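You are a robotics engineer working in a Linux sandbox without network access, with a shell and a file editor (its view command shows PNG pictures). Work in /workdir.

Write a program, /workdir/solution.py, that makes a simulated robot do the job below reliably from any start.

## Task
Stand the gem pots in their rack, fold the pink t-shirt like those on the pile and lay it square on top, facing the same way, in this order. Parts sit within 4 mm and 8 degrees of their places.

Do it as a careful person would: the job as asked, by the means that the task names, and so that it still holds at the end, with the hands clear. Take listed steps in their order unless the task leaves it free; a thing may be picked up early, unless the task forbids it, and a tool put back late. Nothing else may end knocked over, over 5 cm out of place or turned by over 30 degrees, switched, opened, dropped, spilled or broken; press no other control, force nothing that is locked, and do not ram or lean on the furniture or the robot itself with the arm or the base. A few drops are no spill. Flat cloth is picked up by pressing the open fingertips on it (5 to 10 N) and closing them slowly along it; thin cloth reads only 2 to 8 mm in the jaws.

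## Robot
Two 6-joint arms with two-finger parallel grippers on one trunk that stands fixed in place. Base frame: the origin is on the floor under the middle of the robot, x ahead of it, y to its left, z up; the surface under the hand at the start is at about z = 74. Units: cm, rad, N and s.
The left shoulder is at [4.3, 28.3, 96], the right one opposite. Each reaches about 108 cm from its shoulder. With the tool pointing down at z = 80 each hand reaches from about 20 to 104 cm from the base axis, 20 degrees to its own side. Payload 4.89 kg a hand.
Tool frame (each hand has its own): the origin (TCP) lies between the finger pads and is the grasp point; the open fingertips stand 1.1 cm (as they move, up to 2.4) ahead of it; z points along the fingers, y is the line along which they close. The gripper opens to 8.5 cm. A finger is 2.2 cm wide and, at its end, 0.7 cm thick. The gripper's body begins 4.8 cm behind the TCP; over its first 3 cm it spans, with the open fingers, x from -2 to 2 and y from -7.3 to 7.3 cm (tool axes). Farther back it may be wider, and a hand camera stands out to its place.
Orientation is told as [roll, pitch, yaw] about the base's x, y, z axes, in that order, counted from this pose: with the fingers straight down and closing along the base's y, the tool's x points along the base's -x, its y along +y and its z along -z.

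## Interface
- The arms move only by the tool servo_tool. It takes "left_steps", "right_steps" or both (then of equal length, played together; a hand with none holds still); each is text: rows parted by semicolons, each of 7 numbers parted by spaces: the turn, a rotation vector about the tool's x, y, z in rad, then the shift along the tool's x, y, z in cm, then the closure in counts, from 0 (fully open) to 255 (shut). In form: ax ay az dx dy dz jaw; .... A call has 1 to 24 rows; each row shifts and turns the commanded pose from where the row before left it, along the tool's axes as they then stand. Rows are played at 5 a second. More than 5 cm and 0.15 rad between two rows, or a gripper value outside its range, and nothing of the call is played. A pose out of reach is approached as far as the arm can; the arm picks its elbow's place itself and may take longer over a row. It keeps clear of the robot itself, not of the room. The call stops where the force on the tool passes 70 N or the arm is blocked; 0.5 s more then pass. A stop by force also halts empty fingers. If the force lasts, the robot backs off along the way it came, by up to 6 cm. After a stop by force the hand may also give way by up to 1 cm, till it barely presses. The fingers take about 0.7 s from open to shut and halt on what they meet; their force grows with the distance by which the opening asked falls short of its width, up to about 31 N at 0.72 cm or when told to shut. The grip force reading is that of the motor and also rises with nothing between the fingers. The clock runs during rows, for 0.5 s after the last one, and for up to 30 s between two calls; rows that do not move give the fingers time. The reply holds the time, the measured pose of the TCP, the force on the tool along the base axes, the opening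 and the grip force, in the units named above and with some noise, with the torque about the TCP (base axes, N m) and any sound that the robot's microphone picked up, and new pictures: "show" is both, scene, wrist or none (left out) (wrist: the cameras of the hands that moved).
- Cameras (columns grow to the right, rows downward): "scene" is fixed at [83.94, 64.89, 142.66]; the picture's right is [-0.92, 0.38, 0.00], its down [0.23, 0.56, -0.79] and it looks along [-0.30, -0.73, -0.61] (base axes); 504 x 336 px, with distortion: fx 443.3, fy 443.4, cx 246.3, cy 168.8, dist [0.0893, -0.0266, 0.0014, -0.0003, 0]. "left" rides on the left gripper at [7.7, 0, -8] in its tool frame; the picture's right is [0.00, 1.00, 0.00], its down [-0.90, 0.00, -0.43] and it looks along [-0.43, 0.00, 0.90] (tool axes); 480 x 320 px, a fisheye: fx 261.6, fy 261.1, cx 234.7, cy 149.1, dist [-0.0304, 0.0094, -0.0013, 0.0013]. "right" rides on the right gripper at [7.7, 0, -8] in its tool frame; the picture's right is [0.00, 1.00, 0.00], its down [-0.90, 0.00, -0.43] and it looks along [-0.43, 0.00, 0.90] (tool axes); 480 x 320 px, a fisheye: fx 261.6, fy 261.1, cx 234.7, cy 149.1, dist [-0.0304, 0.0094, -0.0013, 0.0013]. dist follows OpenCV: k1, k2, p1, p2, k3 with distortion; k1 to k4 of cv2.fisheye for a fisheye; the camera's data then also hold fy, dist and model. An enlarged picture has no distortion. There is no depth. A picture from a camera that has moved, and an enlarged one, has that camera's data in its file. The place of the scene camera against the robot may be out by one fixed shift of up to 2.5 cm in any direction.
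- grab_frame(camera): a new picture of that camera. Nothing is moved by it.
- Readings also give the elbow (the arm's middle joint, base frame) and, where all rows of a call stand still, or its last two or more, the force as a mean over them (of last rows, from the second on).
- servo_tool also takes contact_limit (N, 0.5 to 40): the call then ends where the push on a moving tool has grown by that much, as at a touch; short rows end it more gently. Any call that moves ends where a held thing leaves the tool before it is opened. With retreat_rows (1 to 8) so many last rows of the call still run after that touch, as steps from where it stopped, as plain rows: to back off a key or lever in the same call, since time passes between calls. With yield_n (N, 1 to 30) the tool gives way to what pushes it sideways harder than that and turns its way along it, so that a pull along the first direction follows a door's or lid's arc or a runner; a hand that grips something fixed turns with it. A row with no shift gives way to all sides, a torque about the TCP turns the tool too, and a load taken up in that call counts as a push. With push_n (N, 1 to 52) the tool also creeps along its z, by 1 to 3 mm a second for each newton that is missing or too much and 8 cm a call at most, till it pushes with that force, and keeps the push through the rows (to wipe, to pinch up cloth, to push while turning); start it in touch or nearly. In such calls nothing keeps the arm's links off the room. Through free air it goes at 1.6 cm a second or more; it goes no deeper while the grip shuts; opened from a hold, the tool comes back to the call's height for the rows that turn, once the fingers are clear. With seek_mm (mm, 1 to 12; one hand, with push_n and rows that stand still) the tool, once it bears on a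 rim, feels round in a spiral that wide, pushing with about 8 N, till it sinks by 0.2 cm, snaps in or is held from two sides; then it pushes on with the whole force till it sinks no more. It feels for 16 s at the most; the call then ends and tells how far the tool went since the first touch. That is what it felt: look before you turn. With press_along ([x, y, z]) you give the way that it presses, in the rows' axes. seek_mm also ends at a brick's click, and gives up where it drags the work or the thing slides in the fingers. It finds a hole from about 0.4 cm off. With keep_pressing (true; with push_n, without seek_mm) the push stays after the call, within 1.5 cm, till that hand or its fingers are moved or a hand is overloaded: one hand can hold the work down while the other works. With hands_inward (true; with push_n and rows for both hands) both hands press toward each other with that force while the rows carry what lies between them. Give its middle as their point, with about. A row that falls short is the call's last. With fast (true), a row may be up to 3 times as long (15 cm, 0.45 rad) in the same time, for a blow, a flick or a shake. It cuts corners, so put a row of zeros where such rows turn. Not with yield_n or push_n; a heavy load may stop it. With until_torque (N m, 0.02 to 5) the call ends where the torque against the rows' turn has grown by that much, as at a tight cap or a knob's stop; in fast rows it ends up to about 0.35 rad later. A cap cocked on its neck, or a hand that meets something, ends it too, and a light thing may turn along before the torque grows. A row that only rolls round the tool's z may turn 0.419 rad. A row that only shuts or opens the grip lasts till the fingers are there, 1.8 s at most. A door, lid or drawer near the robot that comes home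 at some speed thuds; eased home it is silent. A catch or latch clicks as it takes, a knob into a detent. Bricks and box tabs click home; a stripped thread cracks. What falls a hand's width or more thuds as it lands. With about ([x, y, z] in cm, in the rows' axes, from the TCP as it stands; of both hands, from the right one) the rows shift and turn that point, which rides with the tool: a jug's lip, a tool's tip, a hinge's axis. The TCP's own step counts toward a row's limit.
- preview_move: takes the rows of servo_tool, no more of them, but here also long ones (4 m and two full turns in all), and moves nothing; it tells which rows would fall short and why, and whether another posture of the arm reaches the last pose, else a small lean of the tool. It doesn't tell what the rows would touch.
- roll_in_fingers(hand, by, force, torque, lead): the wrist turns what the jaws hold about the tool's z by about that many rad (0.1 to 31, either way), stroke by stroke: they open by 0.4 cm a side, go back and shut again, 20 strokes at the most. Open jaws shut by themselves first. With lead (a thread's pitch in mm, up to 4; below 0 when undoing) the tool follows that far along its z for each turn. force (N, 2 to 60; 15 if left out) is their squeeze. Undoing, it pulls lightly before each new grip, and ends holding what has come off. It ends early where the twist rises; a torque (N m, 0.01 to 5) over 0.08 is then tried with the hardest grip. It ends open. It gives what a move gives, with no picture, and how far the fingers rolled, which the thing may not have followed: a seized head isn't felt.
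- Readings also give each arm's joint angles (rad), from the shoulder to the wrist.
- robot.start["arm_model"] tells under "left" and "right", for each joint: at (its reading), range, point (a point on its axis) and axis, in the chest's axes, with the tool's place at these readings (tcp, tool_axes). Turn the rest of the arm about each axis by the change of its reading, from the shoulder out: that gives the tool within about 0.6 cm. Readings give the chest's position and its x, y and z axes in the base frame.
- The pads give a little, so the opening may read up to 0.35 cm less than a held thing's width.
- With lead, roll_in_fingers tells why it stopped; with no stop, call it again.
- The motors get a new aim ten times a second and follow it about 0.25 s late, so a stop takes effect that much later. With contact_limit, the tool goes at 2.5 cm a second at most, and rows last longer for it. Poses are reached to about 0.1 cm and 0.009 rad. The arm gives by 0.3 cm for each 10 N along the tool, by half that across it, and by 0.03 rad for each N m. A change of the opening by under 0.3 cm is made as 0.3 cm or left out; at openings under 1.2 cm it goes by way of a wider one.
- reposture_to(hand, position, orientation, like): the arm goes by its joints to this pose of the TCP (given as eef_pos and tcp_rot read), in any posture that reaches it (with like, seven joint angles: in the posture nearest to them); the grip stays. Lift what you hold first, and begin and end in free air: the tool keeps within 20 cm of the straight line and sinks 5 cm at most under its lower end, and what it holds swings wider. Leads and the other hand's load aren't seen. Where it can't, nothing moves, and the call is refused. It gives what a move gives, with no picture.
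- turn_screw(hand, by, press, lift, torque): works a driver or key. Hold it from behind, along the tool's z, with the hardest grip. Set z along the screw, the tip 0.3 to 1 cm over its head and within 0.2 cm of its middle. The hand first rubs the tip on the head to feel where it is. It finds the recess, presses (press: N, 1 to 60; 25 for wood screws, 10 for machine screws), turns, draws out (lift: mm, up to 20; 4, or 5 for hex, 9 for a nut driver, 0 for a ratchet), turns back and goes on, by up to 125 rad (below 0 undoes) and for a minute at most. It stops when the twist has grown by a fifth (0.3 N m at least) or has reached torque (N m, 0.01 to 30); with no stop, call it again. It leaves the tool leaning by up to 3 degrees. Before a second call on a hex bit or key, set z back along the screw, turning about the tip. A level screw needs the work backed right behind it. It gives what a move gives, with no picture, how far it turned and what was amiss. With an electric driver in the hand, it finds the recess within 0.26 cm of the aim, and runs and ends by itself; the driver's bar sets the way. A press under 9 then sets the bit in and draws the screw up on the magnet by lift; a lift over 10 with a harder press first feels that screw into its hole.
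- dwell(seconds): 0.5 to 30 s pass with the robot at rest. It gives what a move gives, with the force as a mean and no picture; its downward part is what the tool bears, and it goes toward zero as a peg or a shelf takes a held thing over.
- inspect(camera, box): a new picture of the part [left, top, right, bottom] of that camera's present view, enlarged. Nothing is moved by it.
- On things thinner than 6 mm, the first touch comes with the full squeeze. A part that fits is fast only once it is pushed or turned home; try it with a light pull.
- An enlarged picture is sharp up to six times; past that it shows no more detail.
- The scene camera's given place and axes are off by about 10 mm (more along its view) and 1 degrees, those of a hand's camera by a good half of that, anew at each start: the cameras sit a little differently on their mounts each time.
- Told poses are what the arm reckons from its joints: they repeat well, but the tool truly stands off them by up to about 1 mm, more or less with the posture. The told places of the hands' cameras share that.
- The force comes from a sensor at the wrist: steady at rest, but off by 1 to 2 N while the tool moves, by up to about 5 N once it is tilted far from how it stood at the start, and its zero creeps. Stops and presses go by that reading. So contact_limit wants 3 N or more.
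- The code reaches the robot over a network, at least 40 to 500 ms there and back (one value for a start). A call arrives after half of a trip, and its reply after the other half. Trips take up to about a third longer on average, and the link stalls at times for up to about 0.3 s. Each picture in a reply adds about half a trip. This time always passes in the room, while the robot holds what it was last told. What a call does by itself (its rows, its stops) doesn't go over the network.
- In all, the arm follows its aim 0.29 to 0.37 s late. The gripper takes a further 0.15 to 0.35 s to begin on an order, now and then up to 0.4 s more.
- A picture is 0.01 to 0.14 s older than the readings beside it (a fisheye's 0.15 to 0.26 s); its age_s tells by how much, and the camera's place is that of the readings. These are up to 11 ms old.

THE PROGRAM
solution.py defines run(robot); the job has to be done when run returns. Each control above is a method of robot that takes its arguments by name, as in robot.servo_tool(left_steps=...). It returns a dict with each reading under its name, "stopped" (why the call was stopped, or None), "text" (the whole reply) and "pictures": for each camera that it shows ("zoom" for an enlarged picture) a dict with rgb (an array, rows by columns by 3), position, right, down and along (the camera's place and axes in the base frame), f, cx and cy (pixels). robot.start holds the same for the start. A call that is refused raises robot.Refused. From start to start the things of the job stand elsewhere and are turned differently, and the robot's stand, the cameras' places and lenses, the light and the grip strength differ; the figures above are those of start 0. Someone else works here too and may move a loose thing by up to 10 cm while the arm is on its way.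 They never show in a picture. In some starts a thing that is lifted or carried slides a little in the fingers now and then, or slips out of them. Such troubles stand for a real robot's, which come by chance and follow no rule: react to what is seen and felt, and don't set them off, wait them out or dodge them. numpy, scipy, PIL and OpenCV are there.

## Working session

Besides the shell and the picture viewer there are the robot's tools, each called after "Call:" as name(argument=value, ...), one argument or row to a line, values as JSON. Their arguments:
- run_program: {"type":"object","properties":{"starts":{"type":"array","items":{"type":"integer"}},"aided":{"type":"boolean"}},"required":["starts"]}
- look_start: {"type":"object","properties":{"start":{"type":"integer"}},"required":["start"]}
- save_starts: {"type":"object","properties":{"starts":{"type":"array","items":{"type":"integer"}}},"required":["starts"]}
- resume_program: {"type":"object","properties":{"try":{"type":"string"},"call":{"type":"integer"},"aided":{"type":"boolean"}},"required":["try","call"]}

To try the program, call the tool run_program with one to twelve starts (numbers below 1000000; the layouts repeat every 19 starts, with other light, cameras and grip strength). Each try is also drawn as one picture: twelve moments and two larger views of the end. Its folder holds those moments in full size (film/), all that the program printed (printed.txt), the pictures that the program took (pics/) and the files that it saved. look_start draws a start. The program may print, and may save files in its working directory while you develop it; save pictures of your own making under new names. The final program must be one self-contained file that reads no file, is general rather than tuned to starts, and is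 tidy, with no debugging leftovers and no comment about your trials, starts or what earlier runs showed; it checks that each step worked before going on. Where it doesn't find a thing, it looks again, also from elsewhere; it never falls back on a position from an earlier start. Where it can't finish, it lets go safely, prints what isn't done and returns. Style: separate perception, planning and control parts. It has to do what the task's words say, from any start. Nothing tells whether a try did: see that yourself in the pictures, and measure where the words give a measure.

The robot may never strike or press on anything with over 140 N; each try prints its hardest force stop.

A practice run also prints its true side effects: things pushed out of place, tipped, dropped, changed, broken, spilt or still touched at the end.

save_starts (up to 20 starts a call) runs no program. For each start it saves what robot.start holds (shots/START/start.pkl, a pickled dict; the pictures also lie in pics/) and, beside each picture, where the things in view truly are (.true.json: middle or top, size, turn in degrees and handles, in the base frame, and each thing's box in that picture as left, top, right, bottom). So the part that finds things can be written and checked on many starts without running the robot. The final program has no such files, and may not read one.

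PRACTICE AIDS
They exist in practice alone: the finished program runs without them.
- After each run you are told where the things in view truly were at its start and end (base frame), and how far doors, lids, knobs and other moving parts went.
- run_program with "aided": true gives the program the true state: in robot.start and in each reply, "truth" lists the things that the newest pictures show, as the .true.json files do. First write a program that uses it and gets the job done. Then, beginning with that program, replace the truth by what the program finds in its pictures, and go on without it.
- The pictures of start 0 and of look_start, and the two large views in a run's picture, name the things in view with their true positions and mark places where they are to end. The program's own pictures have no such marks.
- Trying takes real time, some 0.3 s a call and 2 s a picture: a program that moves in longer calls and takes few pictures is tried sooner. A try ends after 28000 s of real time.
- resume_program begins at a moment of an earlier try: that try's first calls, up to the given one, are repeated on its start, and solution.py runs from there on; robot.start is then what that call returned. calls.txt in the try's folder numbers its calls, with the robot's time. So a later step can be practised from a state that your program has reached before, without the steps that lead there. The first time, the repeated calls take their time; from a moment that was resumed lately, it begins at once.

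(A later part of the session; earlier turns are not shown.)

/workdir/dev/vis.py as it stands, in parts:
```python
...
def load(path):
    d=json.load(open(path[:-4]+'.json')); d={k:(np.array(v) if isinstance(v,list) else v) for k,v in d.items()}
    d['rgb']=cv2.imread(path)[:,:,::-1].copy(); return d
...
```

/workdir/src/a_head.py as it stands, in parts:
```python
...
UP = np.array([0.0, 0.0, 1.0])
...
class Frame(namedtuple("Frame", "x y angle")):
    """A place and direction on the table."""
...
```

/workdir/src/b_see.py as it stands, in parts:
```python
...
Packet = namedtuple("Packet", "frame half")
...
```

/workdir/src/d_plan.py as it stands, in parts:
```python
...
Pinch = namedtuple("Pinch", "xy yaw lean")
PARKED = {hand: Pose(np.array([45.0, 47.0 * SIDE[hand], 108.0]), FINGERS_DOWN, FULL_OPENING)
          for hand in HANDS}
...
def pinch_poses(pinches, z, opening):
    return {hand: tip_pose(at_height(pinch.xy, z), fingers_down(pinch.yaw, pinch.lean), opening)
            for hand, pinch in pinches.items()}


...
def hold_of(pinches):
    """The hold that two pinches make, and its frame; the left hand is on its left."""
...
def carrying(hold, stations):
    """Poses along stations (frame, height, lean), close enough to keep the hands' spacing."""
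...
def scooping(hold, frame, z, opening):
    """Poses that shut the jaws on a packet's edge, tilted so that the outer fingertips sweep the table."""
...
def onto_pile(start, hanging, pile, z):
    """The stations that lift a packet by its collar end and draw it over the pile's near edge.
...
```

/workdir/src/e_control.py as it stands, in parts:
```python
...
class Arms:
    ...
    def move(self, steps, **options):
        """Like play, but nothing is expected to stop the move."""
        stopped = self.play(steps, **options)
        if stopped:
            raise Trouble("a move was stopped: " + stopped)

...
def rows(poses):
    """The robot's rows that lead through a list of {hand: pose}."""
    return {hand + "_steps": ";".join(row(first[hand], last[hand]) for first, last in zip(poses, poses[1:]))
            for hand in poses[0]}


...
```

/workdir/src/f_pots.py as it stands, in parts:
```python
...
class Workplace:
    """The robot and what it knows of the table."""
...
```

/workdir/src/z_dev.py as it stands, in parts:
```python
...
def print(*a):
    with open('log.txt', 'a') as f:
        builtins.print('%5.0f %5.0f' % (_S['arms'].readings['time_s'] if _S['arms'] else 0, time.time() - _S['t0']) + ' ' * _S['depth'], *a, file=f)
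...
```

View /workdir/view/m1.png

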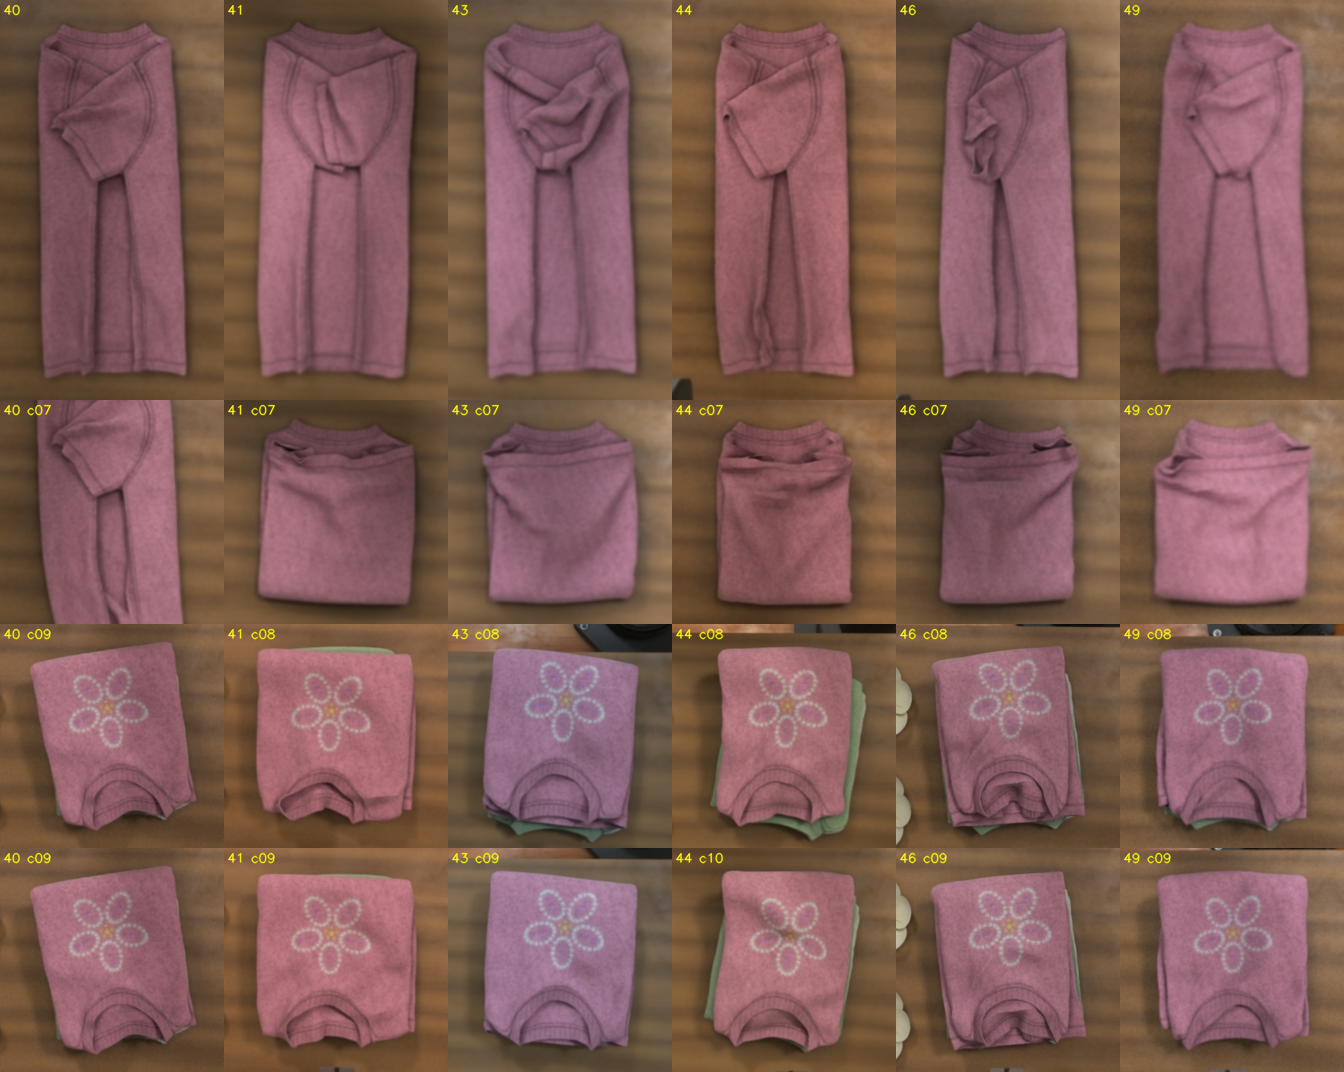

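View /workdir/view/m2.png

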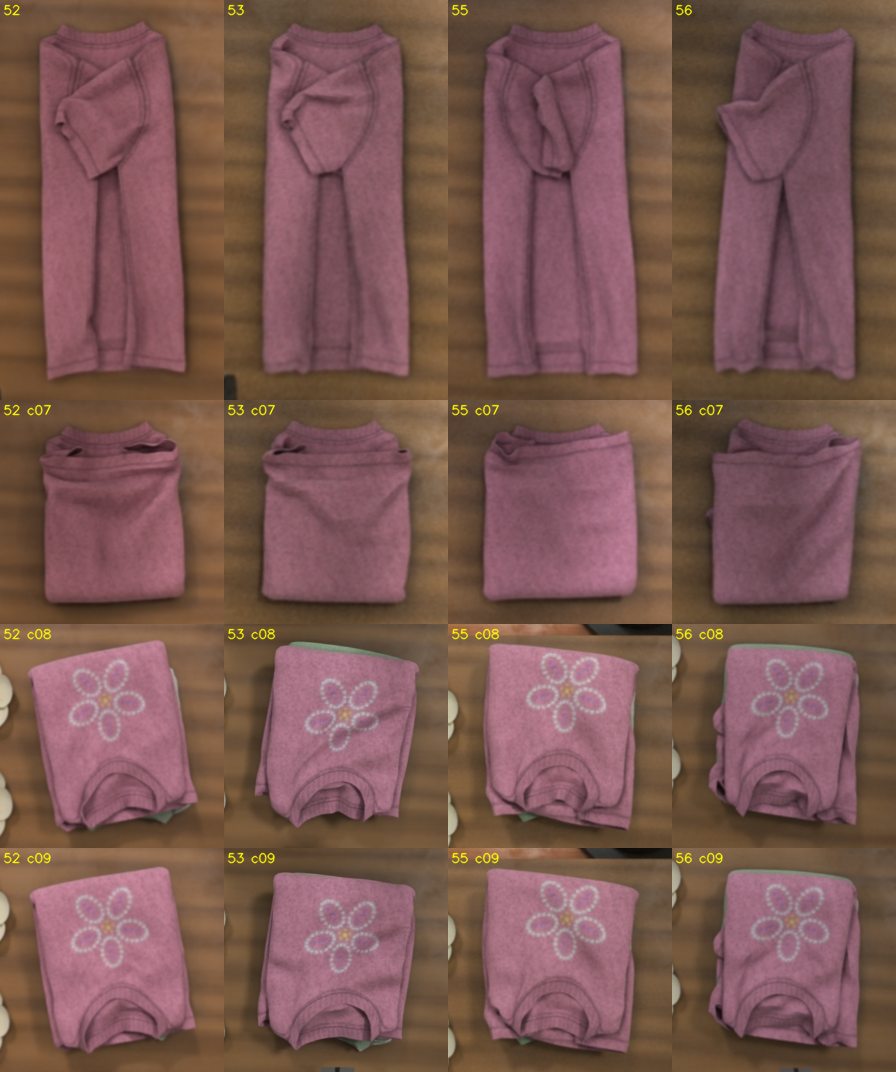

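```bash
cd /workdir; grep -A30 "> stack" runs/036_start44/log.txt | cut -c1-220; for s in 40 41 43 44 46 48 49 52 53 54 55 56; do grep STATE runs/036_start$s/log.txt | python3 -c "
import sys
l=sys.stdin.read(); r=eval(l[l.index('STATE')+6:])['room']; print($s,'pile half %.2f %.2f'%tuple(r[6]), 'ang %.3f'%r[5][2], end=' ')"; grep PACKET runs/036_start$s/log.txt | head -1 | cut -c14-; done; cat src/b_see.py
```

```text
  339  1834 > stack ( Cloth(a=361 whole=True) ((47.98 17.10 0.01) [11.43  8.54]))
  344  1839  PACKET [22.86 17.07] station -9.30
  344  1840  < choose  = {l:([38.64 23.43] -1.56 0.00) r:([38.74 10.63] 1.58 0.00)} 
  356  1912  < press  = None [38.39, 23.44, 76.25] F[0.3, -1.2, 5.9] o6.37 | [38.52, 10.61, 76.26] F[0.6, -0.1, 5.5] o6.37
  364  2023  scooped [37.76, 23.45, 76.75] F[-0.2, -0.4, 8.2] o0.65 | [37.94, 10.67, 76.98] F[2.3, 0.8, 8.0] o0.68
  366  2053  < left_behind ( left (47.98 17.10 0.01) [36.84 23.04]) = False 
  366  2057  < left_behind ( right (47.98 17.10 0.01) [36.58 10.84]) = False 
  391  2273 ONPILE off [-1.49 -1.18] ang 6.7 size [22.48 16.85] fill 0.89
  391  2273 < misplacement (((39.67 -25.41 -0.04) [11.24  8.42]) ((41.32 -24.48 -0.16) [10.67  8.78])) = 3.48 
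  391  2273 < misplacement (((39.67 -25.41 -0.04) [11.24  8.42]) ((41.32 -24.48 -0.16) [10.67  8.78])) = 3.48 
  404  2390 < press  = None [43.36, -18.93, 81.31] F[0.2, -1.6, 2.3] o0.00 | [42.87, -32.23, 81.34] F[-0.3, 0.5, 4.7] o0.00
  415  2444 ONPILE off [-0.56 -0.57] ang 6.4 size [22.65 16.91] fill 0.90
  415  2444 < misplacement (((40.69 -24.96 -0.04) [11.32  8.46]) ((41.32 -24.48 -0.16) [10.67  8.78])) = 2.34 
  415  2444 < misplacement (((40.69 -24.96 -0.04) [11.32  8.46]) ((41.32 -24.48 -0.16) [10.67  8.78])) = 2.34 
  424  2494 < press  = None [40.98, -18.37, 81.55] F[0.4, -0.8, 3.1] o0.00 | [40.41, -31.6, 81.48] F[-0.3, 1.1, 3.1] o0.00
  434  2541 ONPILE off [-0.34 -0.21] ang 3.4 size [22.54 16.66] fill 0.90
  434  2541 < misplacement (((40.96 -24.63 -0.10) [11.27  8.33]) ((41.32 -24.48 -0.16) [10.67  8.78])) = 1.19 
  434  2541  < is_face_up (Cloth(a=336 whole=True)) = True 
  434  2541 < flaw_of (Cloth(a=336 whole=True) ((40.96 -24.63 -0.10) [11.27  8.33]) ((41.32 -24.48 -0.16) [10.67  8.78])) = None 
  438  2546  lid ([ 71.58 -15.55] 77.61 True) dz -0.32 dxy 
  438  2546  lid ([83.34 -8.7 ] 77.68 True) dz -0.25 dxy 
  438  2546  lid ([ 77.53 -12.14] 77.77 True) dz -0.16 dxy 
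  438  2546 < inspect_rack () = () 
  438  2546 rack (77.49 -12.15 0.53) seated err [[-0.05, 0.04], [-0.02, 0.02], [0.04, 0.01]]
  444  2554 TRUTH [39.7, -24.3, 79.8]  [[30.9, -31.8, 80.7], [50.0, -33.0, 79.4], [51.2, -17.5, 78.3], [30.7, -15.9, 79.5]] 82.7 [51.0, -25.7, 78.3]
  444  2554 TRUTH [41.5, -24.6, 77.1] -100.0   
  444  2554 END
40 pile half 10.69 8.75 ang 0.127 PACKET [22.64 17.72] station -9.19
41 pile half 10.79 8.88 ang 0.035 PACKET [22.7  19.54] station -8.02
43 pile half 10.77 8.87 ang -0.060 PACKET [22.6  19.16] station -8.44
44 pile half 10.74 8.75 ang -0.149 PACKET [22.86 17.07] station -9.30
46 pile half 10.66 8.73 ang 0.122 PACKET [22.66 17.22] station -8.68
48 pile half 10.97 8.96 ang 0.139 49 pile half 10.80 8.94 ang 0.015 PACKET [23.03 19.71] station -8.47
52 pile half 10.54 8.67 ang 0.152 PACKET [22.18 17.78] station -9.00
53 pile half 10.71 8.80 ang -0.153 PACKET [22.68 18.73] station -8.58
54 pile half 10.58 8.65 ang -0.048 PACKET [22.88 18.48] station -9.12
55 pile half 11.05 9.10 ang -0.047 PACKET [21.72 19.54] station -8.16
56 pile half 10.68 8.79 ang -0.053 PACKET [23.27 18.71] station -9.15

# ------------------------------------------------------------------------- perception

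class View:
    """An enlarged hand-camera picture, with the camera's mounting error taken out."""

    def __init__(self, picture, mount, wood):
        self.picture, self.wood = picture, wood
        self.told_position = np.array(picture["position"], float)
        self.told_axes = np.column_stack([picture[k] for k in ("right", "down", "along")])
        self.position = self.told_position + self.told_axes @ mount[:3]
        self.axes = self.told_axes @ turn(mount[3:])

    def local(self, points):
        """Points in the camera's axes: right, down, along."""
        return (np.asarray(points, float) - self.position) @ self.axes

    def plan(self, centre, half, z, scale):
        """The picture as a map of the level plane at height z, `scale` pixels to a cm."""
        steps = np.arange(-half, half, 1.0 / scale)
        grid = np.stack(np.meshgrid(centre[0] + steps, centre[1] + steps, indexing="ij"), -1)
        local = self.local(at_height(grid, z))
        slopes = local[..., :2] / np.maximum(local[..., 2:], 1e-3)
        rgb = np.asarray(self.picture["rgb"], np.float32)
        pixels = (slopes * self.picture["f"] + [self.picture["cx"], self.picture["cy"]])
        pixels = pixels.astype(np.float32)
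        shrink = self.picture["f"] / length(at_height(centre, z) - self.position) / scale
        rgb = cv2.GaussianBlur(rgb, (0, 0), max(0.7, 0.4 * shrink))
        logs = np.log(cv2.remap(rgb, pixels[..., 0], pixels[..., 1], cv2.INTER_LINEAR) + 4.0)
        tone = np.dstack([logs[..., 0] - logs[..., 1], logs[..., 2] - logs[..., 1], logs[..., 1]])
        inside = np.all((pixels > 1) & (pixels < np.array(rgb.shape[1::-1]) - 2), axis=-1)
        on_hand = (slopes[..., 1] > 0.15) & (tone[..., 0] - self.wood[0] < -0.1) & (
            tone[..., 1] - self.wood[1] < 0.5) & (tone[..., 2] - self.wood[2] < -0.1)
        on_hand = morph(morph(on_hand, cv2.MORPH_OPEN, 1), cv2.MORPH_DILATE, 0.4 * scale)
        return Plan(tone - self.wood.astype(np.float32), inside & ~on_hand, grid, scale)


class Plan:
    """A map of colours relative to the table's wood: log red/green, blue/green, green."""

    def __init__(self, tone, seen, grid, scale):
        self.tone, self.seen, self.grid, self.scale = tone, seen, grid, scale
        self.red, self.blue, self.light = tone[..., 0], tone[..., 1], tone[..., 2]

    def to_table(self, pixels):
        return np.asarray(pixels, float)[..., ::-1] / self.scale + self.grid[0, 0]

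    def to_pixels(self, points):
        return ((np.asarray(points, float) - self.grid[0, 0]) * self.scale)[..., ::-1]

    def sample(self, layer, points):
        pixels = self.to_pixels(points).astype(np.float32)
        flat = pixels.reshape(1, -1, 2)
        values = cv2.remap(layer.astype(np.float32), flat[..., 0], flat[..., 1], cv2.INTER_LINEAR)
        return values.reshape(pixels.shape[:-1])

    def outlines(self, mask, least_area):
        """Outlines of the mask's patches on the table, the largest first."""
        found, _ = cv2.findContours(mask.astype(np.uint8), cv2.RETR_EXTERNAL, cv2.CHAIN_APPROX_NONE)
        found = [c for c in found if cv2.contourArea(c) >= least_area * self.scale ** 2]
        return [self.to_table(c[:, 0]) for c in sorted(found, key=cv2.contourArea, reverse=True)]

    def fill(self, polygon):
        mask = np.zeros(self.seen.shape, np.uint8)
        cv2.fillPoly(mask, [np.round(self.to_pixels(polygon) * 8).astype(np.int32)], 1, shift=3)
        return mask.astype(bool)

    def purple(self):
        return self.seen & (self.blue > 0.8) & (self.blue - self.red > 0.72)

    def pink(self):
        mask = (self.blue > 0.18) & (self.blue + 1.2 * self.red > 0.25) & (self.blue - self.red < 0.68)
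        return morph(self.seen & mask, cv2.MORPH_OPEN, 0.3 * self.scale)

    def green(self):
        mask = (self.red < -0.33) & (self.blue > 0.0) & (self.blue < 0.45)
        return morph(self.seen & mask, cv2.MORPH_OPEN, 0.3 * self.scale)

    def grey(self):
        return self.seen & (self.red < -0.15) & (self.red > -0.42) & (self.blue > 0.22)

    def bare(self):
        return self.seen & (np.abs(self.red) < 0.13) & (self.blue > -0.16) & (self.blue < 0.27)


def morph(mask, operation, radius):
    size = 2 * max(1, int(round(radius))) + 1
    disc = cv2.getStructuringElement(cv2.MORPH_ELLIPSE, (size, size))
    return cv2.morphologyEx(mask.astype(np.uint8), operation, disc).astype(bool)


def area_and_middle(outline):
    moments = cv2.moments(outline.astype(np.float32))
    return moments["m00"], np.array([moments["m10"], moments["m01"]]) / max(moments["m00"], 1e-9)


def hull(outline):
    return cv2.convexHull(outline.astype(np.float32))[:, 0].astype(float)


def wood_tone(plan):
    """The commonest brown of a map, as an offset to the tone it was drawn with."""
    brown = plan.seen & (plan.red - plan.blue > 0.55) & (plan.red - plan.blue < 1.1)
    return np.median(plan.tone[brown if brown.any() else plan.seen], axis=0)


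Lid = namedtuple("Lid", "xy z round")


def fit_lid(view, xy, z, free):
    """Lay an upright lid's silhouette on the purple patch near xy; `free` frees its height."""
    plan = view.plan(xy, 5.0, z, 24)
    purple = plan.purple()
    if not purple.any():
        return None
    depth = np.exp(plan.light) * (np.exp(plan.blue) + 2.0 * np.exp(plan.red) - 3.0)
    mask = (depth > 0.4 * np.median(depth[purple])) & morph(purple, cv2.MORPH_DILATE, 6)
    patches = plan.outlines(morph(mask, cv2.MORPH_OPEN, 4), 2.0)
    if not patches:
        return None
    patch = min(patches, key=lambda patch: length(patch.mean(axis=0) - xy))
    normals = heading(np.linspace(0.0, 2 * np.pi, 48, endpoint=False))
    extents = (patch @ normals).max(axis=0) + 0.5 / plan.scale
    nadir, camera_z = view.position[:2], view.position[2]
    # Seen steeply, the lid's shaded side is too narrow and dark to count in full.
    slant = length(patch.mean(axis=0) - nadir) / (camera_z - z)
    rim_heights = LID_THICKNESS * np.array([[0.5], [0.5 - min(slant / 0.65, 1.0)]])

    def misfit(values):
        scales = (camera_z - z) / (camera_z - values[2] - rim_heights)
        rims = nadir @ normals + scales * ((values[:2] - nadir) @ normals + LID_RADIUS)
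        return np.append(rims.max(axis=0) - extents, (values[2] - z) * (0.002 if free else 10.0))

    best = least_squares(misfit, [*patch.mean(axis=0), z], loss="cauchy", f_scale=0.04).x
    errors = np.abs(misfit(best)[:-1])
    return Lid(best[:2], best[2], np.percentile(errors, 70) < (0.12 if free else 0.35))


def find_lids(view, centre, half, z, free=False):
    """The purple lids in a view; they are taken to be at height z unless that is `free`."""
    rough = view.plan(centre, half, z, 4)
    patches = rough.outlines(morph(rough.purple(), cv2.MORPH_CLOSE, 1), 2.5)
    lids = [fit_lid(view, patch.mean(axis=0), z, free) for patch in patches]
    return [lid for lid in lids if lid is not None]


def find_fallen_pot(view, xy, z):
    """The middle of a pot that shows its grey body from above, and the way from its lid to its base."""
    plan = view.plan(xy, 7.0, z, 10)
    pots = morph(morph(plan.purple() | plan.grey(), cv2.MORPH_CLOSE, 2), cv2.MORPH_OPEN, 5)
    for outline in sorted(plan.outlines(pots, 8.0), key=lambda outline: length(outline.mean(axis=0) - xy)):
        area, middle = area_and_middle(outline)
        lid = plan.fill(outline) & plan.purple()
        if area < 25.0 and 0.0 < lid.sum() < 0.55 * area * plan.scale ** 2:
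            return middle, unit(middle - plan.grid[lid].mean(axis=0))
    return None


def calibrate(sightings, pots):
    """Fit both cameras' mounting errors and the lids' places to sightings of the lids.

    A sighting is (hand, view, pot number, where its lid was seen in the camera's axes).
    """
    def misfit(values):
        mounts, places = values[:12].reshape(2, 6), values[12:].reshape(-1, 3)
        terms = [(mounts / ([0.5] * 3 + [0.01] * 3)).ravel(), ((places - pots) / (5.0, 5.0, 0.15)).ravel()]
        for hand, view, number, seen in sightings:
            mount = mounts[HANDS.index(hand)]
            position = view.told_position + view.told_axes @ mount[:3]
            local = (places[number] - position) @ view.told_axes @ turn(mount[3:])
            terms.append((local[:2] - seen[:2] * local[2] / seen[2]) / (0.02 + 0.0007 * local[2]))
            terms.append([(local[2] - seen[2]) / (0.0005 * local[2] ** 2)])
        return np.concatenate(terms)

    best = least_squares(misfit, np.append(np.zeros(12), pots), loss="soft_l1", f_scale=2.0, x_scale="jac").x
    return dict(zip(HANDS, best[:12].reshape(2, 6))), best[12:].reshape(-1, 3)


def find_table(plan):
    """The table's near edge (least x), far edge and left edge (greatest y)."""
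    top = morph(plan.bare() | plan.pink(), cv2.MORPH_OPEN, 2.0 * plan.scale)
    beyond = plan.seen & ~top

    def edge(first, second, axis):
        """The line with the most pixels of `first` just before it and `second` just after."""
        first, second = np.moveaxis(first, axis, 0), np.moveaxis(second, axis, 0)
        counts = np.convolve((first[:-3] & second[3:]).sum(axis=1), np.ones(3) / 3, "same")
        found = plan.grid[0, 0, axis] + (counts.argmax() + 1.5) / plan.scale
        return found if counts.max() > 20.0 * plan.scale else None

    return edge(beyond, top, 0), edge(top, beyond, 0), edge(top, beyond, 1)


def rack_edges():
    """Points on the edges of the rack's top, with normals that point onto the top."""
    points, normals = [], []
    for sign in (1, -1):
        for u in np.linspace(-9.4, 9.4, 24):
            points.append((u, sign * RACK_HALF[1]))
            normals.append((0, -sign))
        for v in np.linspace(-2.8, 2.8, 10):
            points.append((sign * RACK_HALF[0], v))
            normals.append((-sign, 0))
    for u in WELLS:
        for angle in np.linspace(0, 2 * np.pi, 16, endpoint=False):
            points.append((u, 0) + WELL_RADIUS * heading(angle))
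            normals.append(heading(angle))
    return np.array(points, float), np.array(normals, float)


def guess_rack(view, centre, half, z):
    """The best match of a pale wooden bar with three holes."""
    plan = view.plan(centre, half + 12.0, z, 2)
    wooden = plan.seen & (plan.red > -0.24) & (plan.red < 0.1) & (np.abs(plan.blue) < 0.25)
    weight = cv2.GaussianBlur(wooden.astype(np.float32), (0, 0), 14) + 1e-3
    around = cv2.GaussianBlur(plan.light * wooden, (0, 0), 14) / weight
    pale = np.clip((plan.light - around) / 0.35 - plan.red / 0.14 - 0.8, -1.0, 1.0)
    pale = np.where(wooden, pale, np.where(plan.seen & ~plan.purple(), -1.0, 0.0)).astype(np.float32)
    steps = np.arange(-24, 25) / 2.0
    grid = np.stack(np.meshgrid(steps, steps, indexing="ij"), -1)
    best = (-np.inf, None)
    for angle in np.arange(0.0, np.pi, np.pi / 36):
        frame = Frame(0.0, 0.0, angle)
        outside = box_distance(frame, RACK_HALF, grid)
        in_well = np.min([length(frame.into(grid) - (u, 0)) for u in WELLS], axis=0) < WELL_RADIUS
        top, ring = (outside < -0.2) & ~in_well, (outside > 0.6) & (outside < 2.0)
        pattern = (top / top.sum() - ring / ring.sum()).astype(np.float32)
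        _, score, _, corner = cv2.minMaxLoc(cv2.matchTemplate(pale, pattern, cv2.TM_CCORR))
        if score > best[0]:
            best = (score, Frame(*plan.to_table(np.add(corner, 24)), angle))
    return best[1] if best[0] > 0.7 else None


def fit_rack(view, guess, z):
    """Lay the rack's edges on those in the view; None if too few of them agree."""
    plan = view.plan(guess.origin, 13.0, z, 16)
    usable = morph(plan.seen & (plan.blue < 0.3), cv2.MORPH_ERODE, 3)
    points, normals = rack_edges()
    nadir, frame, scale = view.position[:2], guess, 1.0
    for reach in (0.9, 0.5, 0.3):
        offsets = np.arange(-reach, reach + 0.01, 0.02)
        probes = nadir + (frame.out(points[:, None] + normals[:, None] * offsets[:, None]) - nadir) / scale
        step = (normals @ frame.axes)[:, None] * 0.08
        rise = plan.sample(plan.light, probes + step) - plan.sample(plan.light, probes - step)
        rise *= plan.sample(usable, probes) > 0.99
        good = rise.max(axis=1) > 0.08
        if good.sum() < 25:
            return None
        found = probes[np.arange(len(points)), rise.argmax(axis=1)][good]

        def misfit(values):
            local = Frame(*values[:3]).into(nadir + (found - nadir) * values[3])
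            return np.append(np.sum((local - points[good]) * normals[good], axis=1), 2.0 * (values[3] - 1.0))

        *values, scale = least_squares(misfit, [*frame, scale], loss="cauchy", f_scale=0.05).x
        frame = Frame(*values)
    agreeing = normals[good][np.abs(misfit([*frame, scale])[:-1]) < 0.12]
    return frame if np.linalg.eigvalsh(agreeing.T @ agreeing)[0] > 10.0 else None


def find_rack(view, centre, half, z):
    guess = guess_rack(view, centre, half, z)
    return None if guess is None else fit_rack(view, guess, z)


Packet = namedtuple("Packet", "frame half")


def fit_packet(outline, facing):
    """The rectangle round a folded shirt, its first axis within 45 degrees of `facing`."""
    points = along_outline(outline, 0.25)
    angle = facing + (np.radians(cv2.minAreaRect(points.astype(np.float32))[2]) - facing
                      + np.pi / 4) % (np.pi / 2) - np.pi / 4
    local = Frame(*area_and_middle(outline)[1], angle).into(points)
    flanks = [local[(np.abs(local[:, 0]) < 0.7 * local[:, 0].max()) & (sign * local[:, 1] > 0)]
              for sign in (1, -1)]
    angle += np.mean([np.arctan(np.polyfit(*flank.T, 1)[0]) for flank in flanks])
    local = Frame(0.0, 0.0, angle).into(points)
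    low, high = np.percentile(local, [1.0, 99.0], axis=0)
    return Packet(Frame(*Frame(0.0, 0.0, angle).out((low + high) / 2), angle), (high - low) / 2)


def find_pile(view, centre, half, z):
    """The top shirt of the pile, its first axis toward the collar."""
    plan = view.plan(centre, half, z, 6)
    for outline in plan.outlines(morph(plan.green(), cv2.MORPH_CLOSE, 3), 220.0):
        corners = cv2.boxPoints(cv2.minAreaRect(outline.astype(np.float32)))
        packet = fit_packet(outline, bearing(max(np.diff(corners[:3], axis=0), key=length)))
        if not 7.0 < packet.half[1] < packet.half[0] < 14.0:
            continue
        inside = plan.fill(outline)
        across = np.linspace(-0.9, 0.9, 30) * packet.half[1]
        filled = [plan.sample(inside, packet.frame.out([(end * (packet.half[0] - 0.8), v) for v in across])).mean()
                  for end in (1, -1)]
        # The collar's end is the ragged one; the fold at the other end is straight.
        angle = packet.frame.angle + (np.pi if filled[0] > filled[1] else 0.0)
        return Packet(Frame(*packet.frame.origin, wrap(angle)), packet.half)
    return None
```

```bash
cd /workdir; for s in 40 41 43 44 46 49 52 53 55 56; do echo -n "$s "; grep TRUTH runs/036_start$s/log.txt | cut -c19- | tr '\n' '|'; echo; done; ls runs/036_start44/film runs/036_start44/pics | tail -32; cat shots/0/pics/000_scene*.true.json 2>/dev/null | python3 -c "
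import sys,json
for t in json.load(sys.stdin):
    if 'shirt' in t['name']: print(t)
"
```

```text
40 [50.0, -20.5, 79.5]  [[39.7, -13.5, 80.2], [42.5, -30.8, 79.0], [61.9, -26.6, 79.4], [59.3, -10.5, 79.3]] 81.8 [60.7, -18.8, 78.3]|[51.6, -20.3, 77.1] -83.0   |
41 [57.1, -35.8, 79.3]  [[47.8, -26.6, 79.0], [47.8, -45.4, 79.9], [67.6, -44.9, 78.9], [66.8, -25.9, 79.5]] 81.4 [67.5, -37.1, 78.6]|[57.7, -35.9, 77.1] -89.0   |
43 [53.4, -26.5, 79.5]  [[43.5, -35.0, 79.4], [63.4, -36.0, 78.9], [65.2, -18.0, 78.6], [44.7, -17.3, 79.3]] 81.8 [64.2, -27.1, 78.9]|[54.5, -26.7, 77.1] -94.0   |
44 [39.7, -24.3, 79.8]  [[30.9, -31.8, 80.7], [50.0, -33.0, 79.4], [51.2, -17.5, 78.3], [30.7, -15.9, 79.5]] 82.7 [51.0, -25.7, 78.3]|[41.5, -24.6, 77.1] -100.0   |
46 [55.9, -23.5, 79.6]  [[46.0, -16.6, 80.3], [48.4, -32.9, 78.6], [68.3, -29.7, 78.6], [66.3, -13.3, 79.2]] 81.9 [65.2, -21.7, 78.7]|[57.2, -23.2, 77.1] -83.0   |
49 [49.4, -13.0, 79.5]  [[40.7, -4.1, 80.4], [40.7, -22.5, 79.5], [59.3, -22.2, 78.7], [60.2, -3.8, 78.3]] 82.2 [60.6, -13.5, 78.4]|
52 [56.5, -32.2, 79.4]  [[46.3, -25.2, 79.1], [49.0, -42.1, 79.6], [68.6, -39.4, 78.9], [66.0, -21.6, 78.9]] 81.7 [66.5, -30.7, 78.7]|[57.7, -32.1, 77.1] -83.0   |
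53 [40.1, -26.0, 79.4]  [[30.7, -33.9, 78.5], [49.4, -35.8, 79.6], [51.2, -17.6, 78.4], [31.9, -16.6, 79.1]] 82.1 [50.9, -26.3, 78.6]|[41.3, -26.1, 77.1] -99.0   |
55 [53.3, -27.1, 79.4]  [[43.5, -36.1, 79.8], [64.3, -35.2, 79.4], [66.3, -18.5, 78.7], [46.2, -17.1, 79.3]] 81.7 [62.8, -27.7, 80.1]|[55.0, -26.7, 77.1] -93.0   |
56 [55.2, -26.8, 79.5]  [[46.1, -34.1, 79.1], [63.2, -36.4, 80.3], [67.7, -18.3, 78.8], [47.0, -18.7, 79.0]] 81.9 [65.1, -27.7, 78.6]|[56.0, -26.9, 77.1] -94.0   |
083_zoom.json
083_zoom.png
086_zoom.json
086_zoom.png
100_zoom.json
100_zoom.png
124_zoom.json
124_zoom.png
150_zoom.json
150_zoom.png
167_zoom.json
167_zoom.png
182_zoom.json
182_zoom.png
198_zoom.json
198_zoom.png
200_zoom.json
200_zoom.png
211_zoom.json
211_zoom.png
212_zoom.json
212_zoom.png
222_zoom.json
222_zoom.png
235_zoom.json
235_zoom.png
245_zoom.json
245_zoom.png
247_zoom.json
247_zoom.png
251_scene.json
251_scene.pngTraceback (most recent call last):
  File "<string>", line 4, in <module>
    if 'shirt' in t['name']: print(t)
                  ~^^^^^^^^
TypeError: string indices must be integers, not 'str'
```

View /workdir/runs/036_start44/film.png

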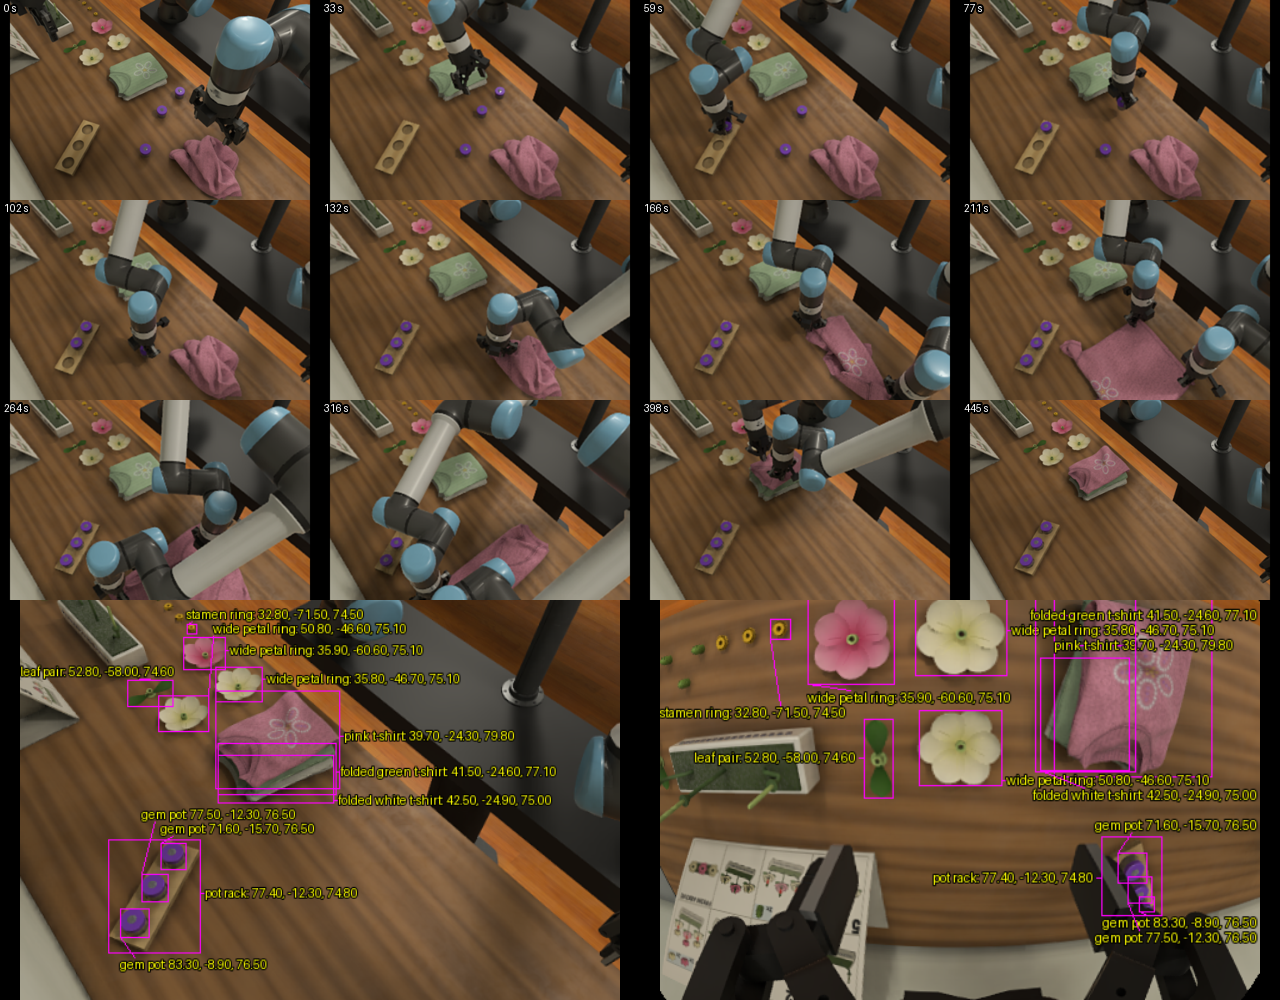

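```bash
cd /workdir; grep -B8 -A6 "TEXT" runs/036_start49/log.txt | cut -c1-230 | tail -22; sed -n '/^1[5-9][0-9] /p' runs/036_start49/calls.txt | awk '$2>335 && $2<375' ; cat dev/build.sh; cat dev/ed.py; grep -A3 "> stack" runs/036_start49/log.txt | cut -c1-200
```

```text
  302  1569 > fold_over ( (62.88 36.96 3.14) [[81.6  44.31] [80.8  30.11]] 3.20 3.00)
  302  1570  < choose  = {l:([81.6  44.31] -1.57 0.00) r:([80.8  30.11] -1.87 -0.70)} 
  316  1631  < press  = None [81.67, 44.34, 76.87] F[-0.9, -0.7, 6.9] o3.25 | [80.39, 28.61, 76.8] F[1.3, 1.1, 6.5] o3.18
  323  1700  < shut  = None [81.6, 44.35, 76.97] F[-2.1, 0.1, 7.9] o0.88 | [80.31, 28.67, 76.9] F[-1.1, 1.8, 6.5] o0.77
  339  1777 > stack ( Cloth(a=410 whole=True) ((51.19 36.58 -0.04) [11.51  9.85]))
  343  1782  PACKET [23.03 19.71] station -8.47
  343  1783  < choose  = {l:([42.99 44.33] -1.61 0.00) r:([42.45 29.43] 1.53 0.00)} 
  355  1875  < press  = None [42.73, 44.38, 76.29] F[-0.5, 0.3, 6.1] o6.37 | [42.23, 29.46, 76.24] F[0.4, 1.5, 5.6] o6.37
  358  1921  TEXT ["left hand out of reach, approached as far as the arm can: row 8 (row 8: the arm would meet the robot's body; short by 0.1 cm and 0.052 rad)"]
  358  1921  scooped [42.21, 44.3, 76.88] F[-1.2, 0.1, 6.7] o1.44 | [41.51, 29.48, 76.68] F[1.2, 0.6, 3.5] o1.23
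  361  1955  < left_behind ( left (51.19 36.58 -0.04) [41.18 44.21]) = False 
  361  1958  < left_behind ( right (51.19 36.58 -0.04) [40.38 29.5 ]) = False 
  386  2156 ONPILE off [-1.17  0.17] ang -3.0 size [22.11 19.03] fill 0.92
  386  2156 < misplacement (((49.34 -12.90 -0.03) [11.06  9.52]) ((50.51 -13.05 0.02) [10.6   8.72])) = 1.76 
  386  2156 < misplacement (((49.34 -12.90 -0.03) [11.06  9.52]) ((50.51 -13.05 0.02) [10.6   8.72])) = 1.76 
177 336.9 s servo_tool
178 339.2 s servo_tool
179 339.3 s inspect
180 343.3 s servo_tool
181 343.4 s inspect
182 343.7 s preview_move
183 347.4 s servo_tool
184 348.9 s servo_tool
185 350.2 s servo_tool
186 351.5 s servo_tool
187 352.8 s servo_tool
188 354.1 s servo_tool
189 355.4 s servo_tool
190 358.3 s servo_tool
191 360.6 s servo_tool
192 360.7 s inspect
193 360.9 s inspect
194 367.3 s servo_tool
195 370.0 s servo_tool
196 374.3 s servo_tool
#!/bin/bash
# usage: build.sh [final | dev [extra.py]]
cd /workdir
cat src/[a-y]_*.py > solution.py
if [ "$1" != final ]; then cat src/z_dev.py $2 >> solution.py; fi
python3 -c "exec(open('solution.py').read())" && wc -l solution.py
def edit(p, *pairs):
    p='/workdir/src/'+p
    s=open(p).read()
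    for a,b in pairs:
        if isinstance(a,tuple):
            i=s.index(a[0]); j=s.index(a[1],i) if a[1] else len(s); s=s[:i]+b+s[j:]
        else:
            assert s.count(a)==1,(p,a,s.count(a)); s=s.replace(a,b)
    open(p,'w').write(s)
  339  1777 > stack ( Cloth(a=410 whole=True) ((51.19 36.58 -0.04) [11.51  9.85]))
  343  1782  PACKET [23.03 19.71] station -8.47
  343  1783  < choose  = {l:([42.99 44.33] -1.61 0.00) r:([42.45 29.43] 1.53 0.00)} 
  355  1875  < press  = None [42.73, 44.38, 76.29] F[-0.5, 0.3, 6.1] o6.37 | [42.23, 29.46, 76.24] F[0.4, 1.5, 5.6] o6.37
```

```bash
cd /workdir; cat > /tmp/prev.py <<'EOF'
def DEV(robot):
    place = Workplace(robot); arms = place.arms
    arms.move([PARKED], rest=2)
    def text(steps):
        poses = [dict(arms.aims)]
        for s in steps: poses.append({**poses[-1], **s})
        try: t = robot.preview_move(**rows(poses))['text']
        except robot.Refused as e: t = 'REFUSED %s' % e
        return t.replace('\n', ' | ')
    z = 74.0
    way = {'left': Pinch(np.array([42.99, 44.33]), -1.61, 0.0), 'right': Pinch(np.array([42.45, 29.43]), 1.53, 0.0)}
    hold, start = hold_of(way); closing = scooping(hold, start, z, 6.4)
    pre = [pinch_poses(way, z + h, 4.0) for h in (11.0, 0.0)]
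    print('A', text(pre + closing[-1:])[:700])
    print('B', text(pre + closing)[:700])
    low = [{h: p._replace(position=p.position - UP * 0.3) for h, p in s.items()} for s in closing]
    print('C', text(pre + low)[:700])
    way = {'left': Pinch(np.array([41.99, 19.16]), -1.52, 0.0), 'right': Pinch(np.array([42.72, 5.5]), 1.62, 0.0)}
    pile = Packet(Frame(46.1, -42.1, -0.05), np.array([10.6, 8.65]))
    for px, py, pa in ((46.1, -42.1, -0.05), (45.0, -42.6, -0.07), (43.0, -44.0, -0.15), (43.0, -44.0, 0.15), (38.5, -27.0, -0.15), (38.5, -27.0, 0.15), (40, -35, 0.0), (38, -15, 0.0)):
        pile = Packet(Frame(px, py, pa), np.array([10.6, 8.65]))
        for half in (6.4, 7.2):
            for ll, lr in ((0, 0), (0.15, 0.15), (0.3, 0.3), (0.3, 0.0), (0.0, 0.3)):
                hold, start = hold_of(way)
                hold = hold._replace(offsets={'left': half, 'right': -half}, leans={'left': ll, 'right': lr})
                lift, lay = onto_pile(start, 18.4, pile, z)
                st = [hold.poses(*lift[-2])] + [hold.poses(*lift[-1])] + carrying(hold, lay)
                t = text(st[:24])
                print(px, py, pa, half, ll, lr, len(st), t[:260] if 'short' in t else 'ok')
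EOF
dev/build.sh dev /tmp/prev.py
```

```text
1923 solution.py
```

Call:
run_program(
  starts=[54],
  aided=true,
)

```text
start 54: the program ran to its end; ended at 19 s after 85 calls; force stops 0; side effects: none; picture: runs/037_start54/film.png
truly, at the start (base frame, cm): pot rack middle [76.1, -20.9, 74.8], turned 107.0 degrees; gem pot middle [49.7, -19.0, 75.9], turned 21.0 degrees; gem pot middle [39.2, -15.2, 75.9], turned 17.0 degrees; gem pot middle [60.4, -26.4, 75.9], turned -168.0 degrees; pink t-shirt middle [54.8, 8.1, 76.6], its own corners (two of the hem, then the upper outer ends) [[56.7, 7.7, 74.1], [52.6, 13.0, 74.1], [49.9, 16.3, 74.5], [62.3, 1.7, 74.1]], the middle of its top edge [53.3, 19.5, 74.1], 24% lying open; folded green t-shirt middle [45.0, -42.5, 77.1], turned -94.0 degrees; folded white t-shirt middle [46.0, -42.6, 75.0], turned -97.0 degrees; wide petal ring middle [55.8, -61.6, 75.1], turned -90.0 degrees; wide petal ring middle [40.9, -61.6, 75.1], turned -80.0 degrees; leaf pair middle [57.8, -73.0, 74.6], turned 0.0 degrees; wide petal ring middle [40.9, -75.6, 75.1], turned -60.0 degrees
truly, at the end (base frame, cm): pot rack middle [76.1, -20.9, 74.8], turned 107.0 degrees; gem pot middle [49.7, -19.0, 75.9], turned 21.0 degrees; gem pot middle [39.2, -15.2, 75.9], turned 17.0 degrees; gem pot middle [60.4, -26.4, 75.9], turned -168.0 degrees; pink t-shirt middle [54.8, 8.1, 76.6], its own corners (two of the hem, then the upper outer ends) [[56.7, 7.7, 74.1], [52.6, 13.0, 74.1], [49.9, 16.3, 74.5], [62.3, 1.7, 74.1]], the middle of its top edge [53.3, 19.5, 74.1], 24% lying open; folded green t-shirt middle [45.0, -42.5, 77.1], turned -94.0 degrees; folded white t-shirt middle [46.0, -42.6, 75.0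], turned -97.0 degrees; wide petal ring middle [40.9, -61.6, 75.1], turned -80.0 degrees; wide petal ring middle [55.8, -61.6, 75.1], turned -90.0 degrees; wide petal ring middle [40.9, -75.6, 75.1], turned -60.0 degrees; leaf pair middle [57.8, -73.0, 74.6], turned 0.0 degrees
```

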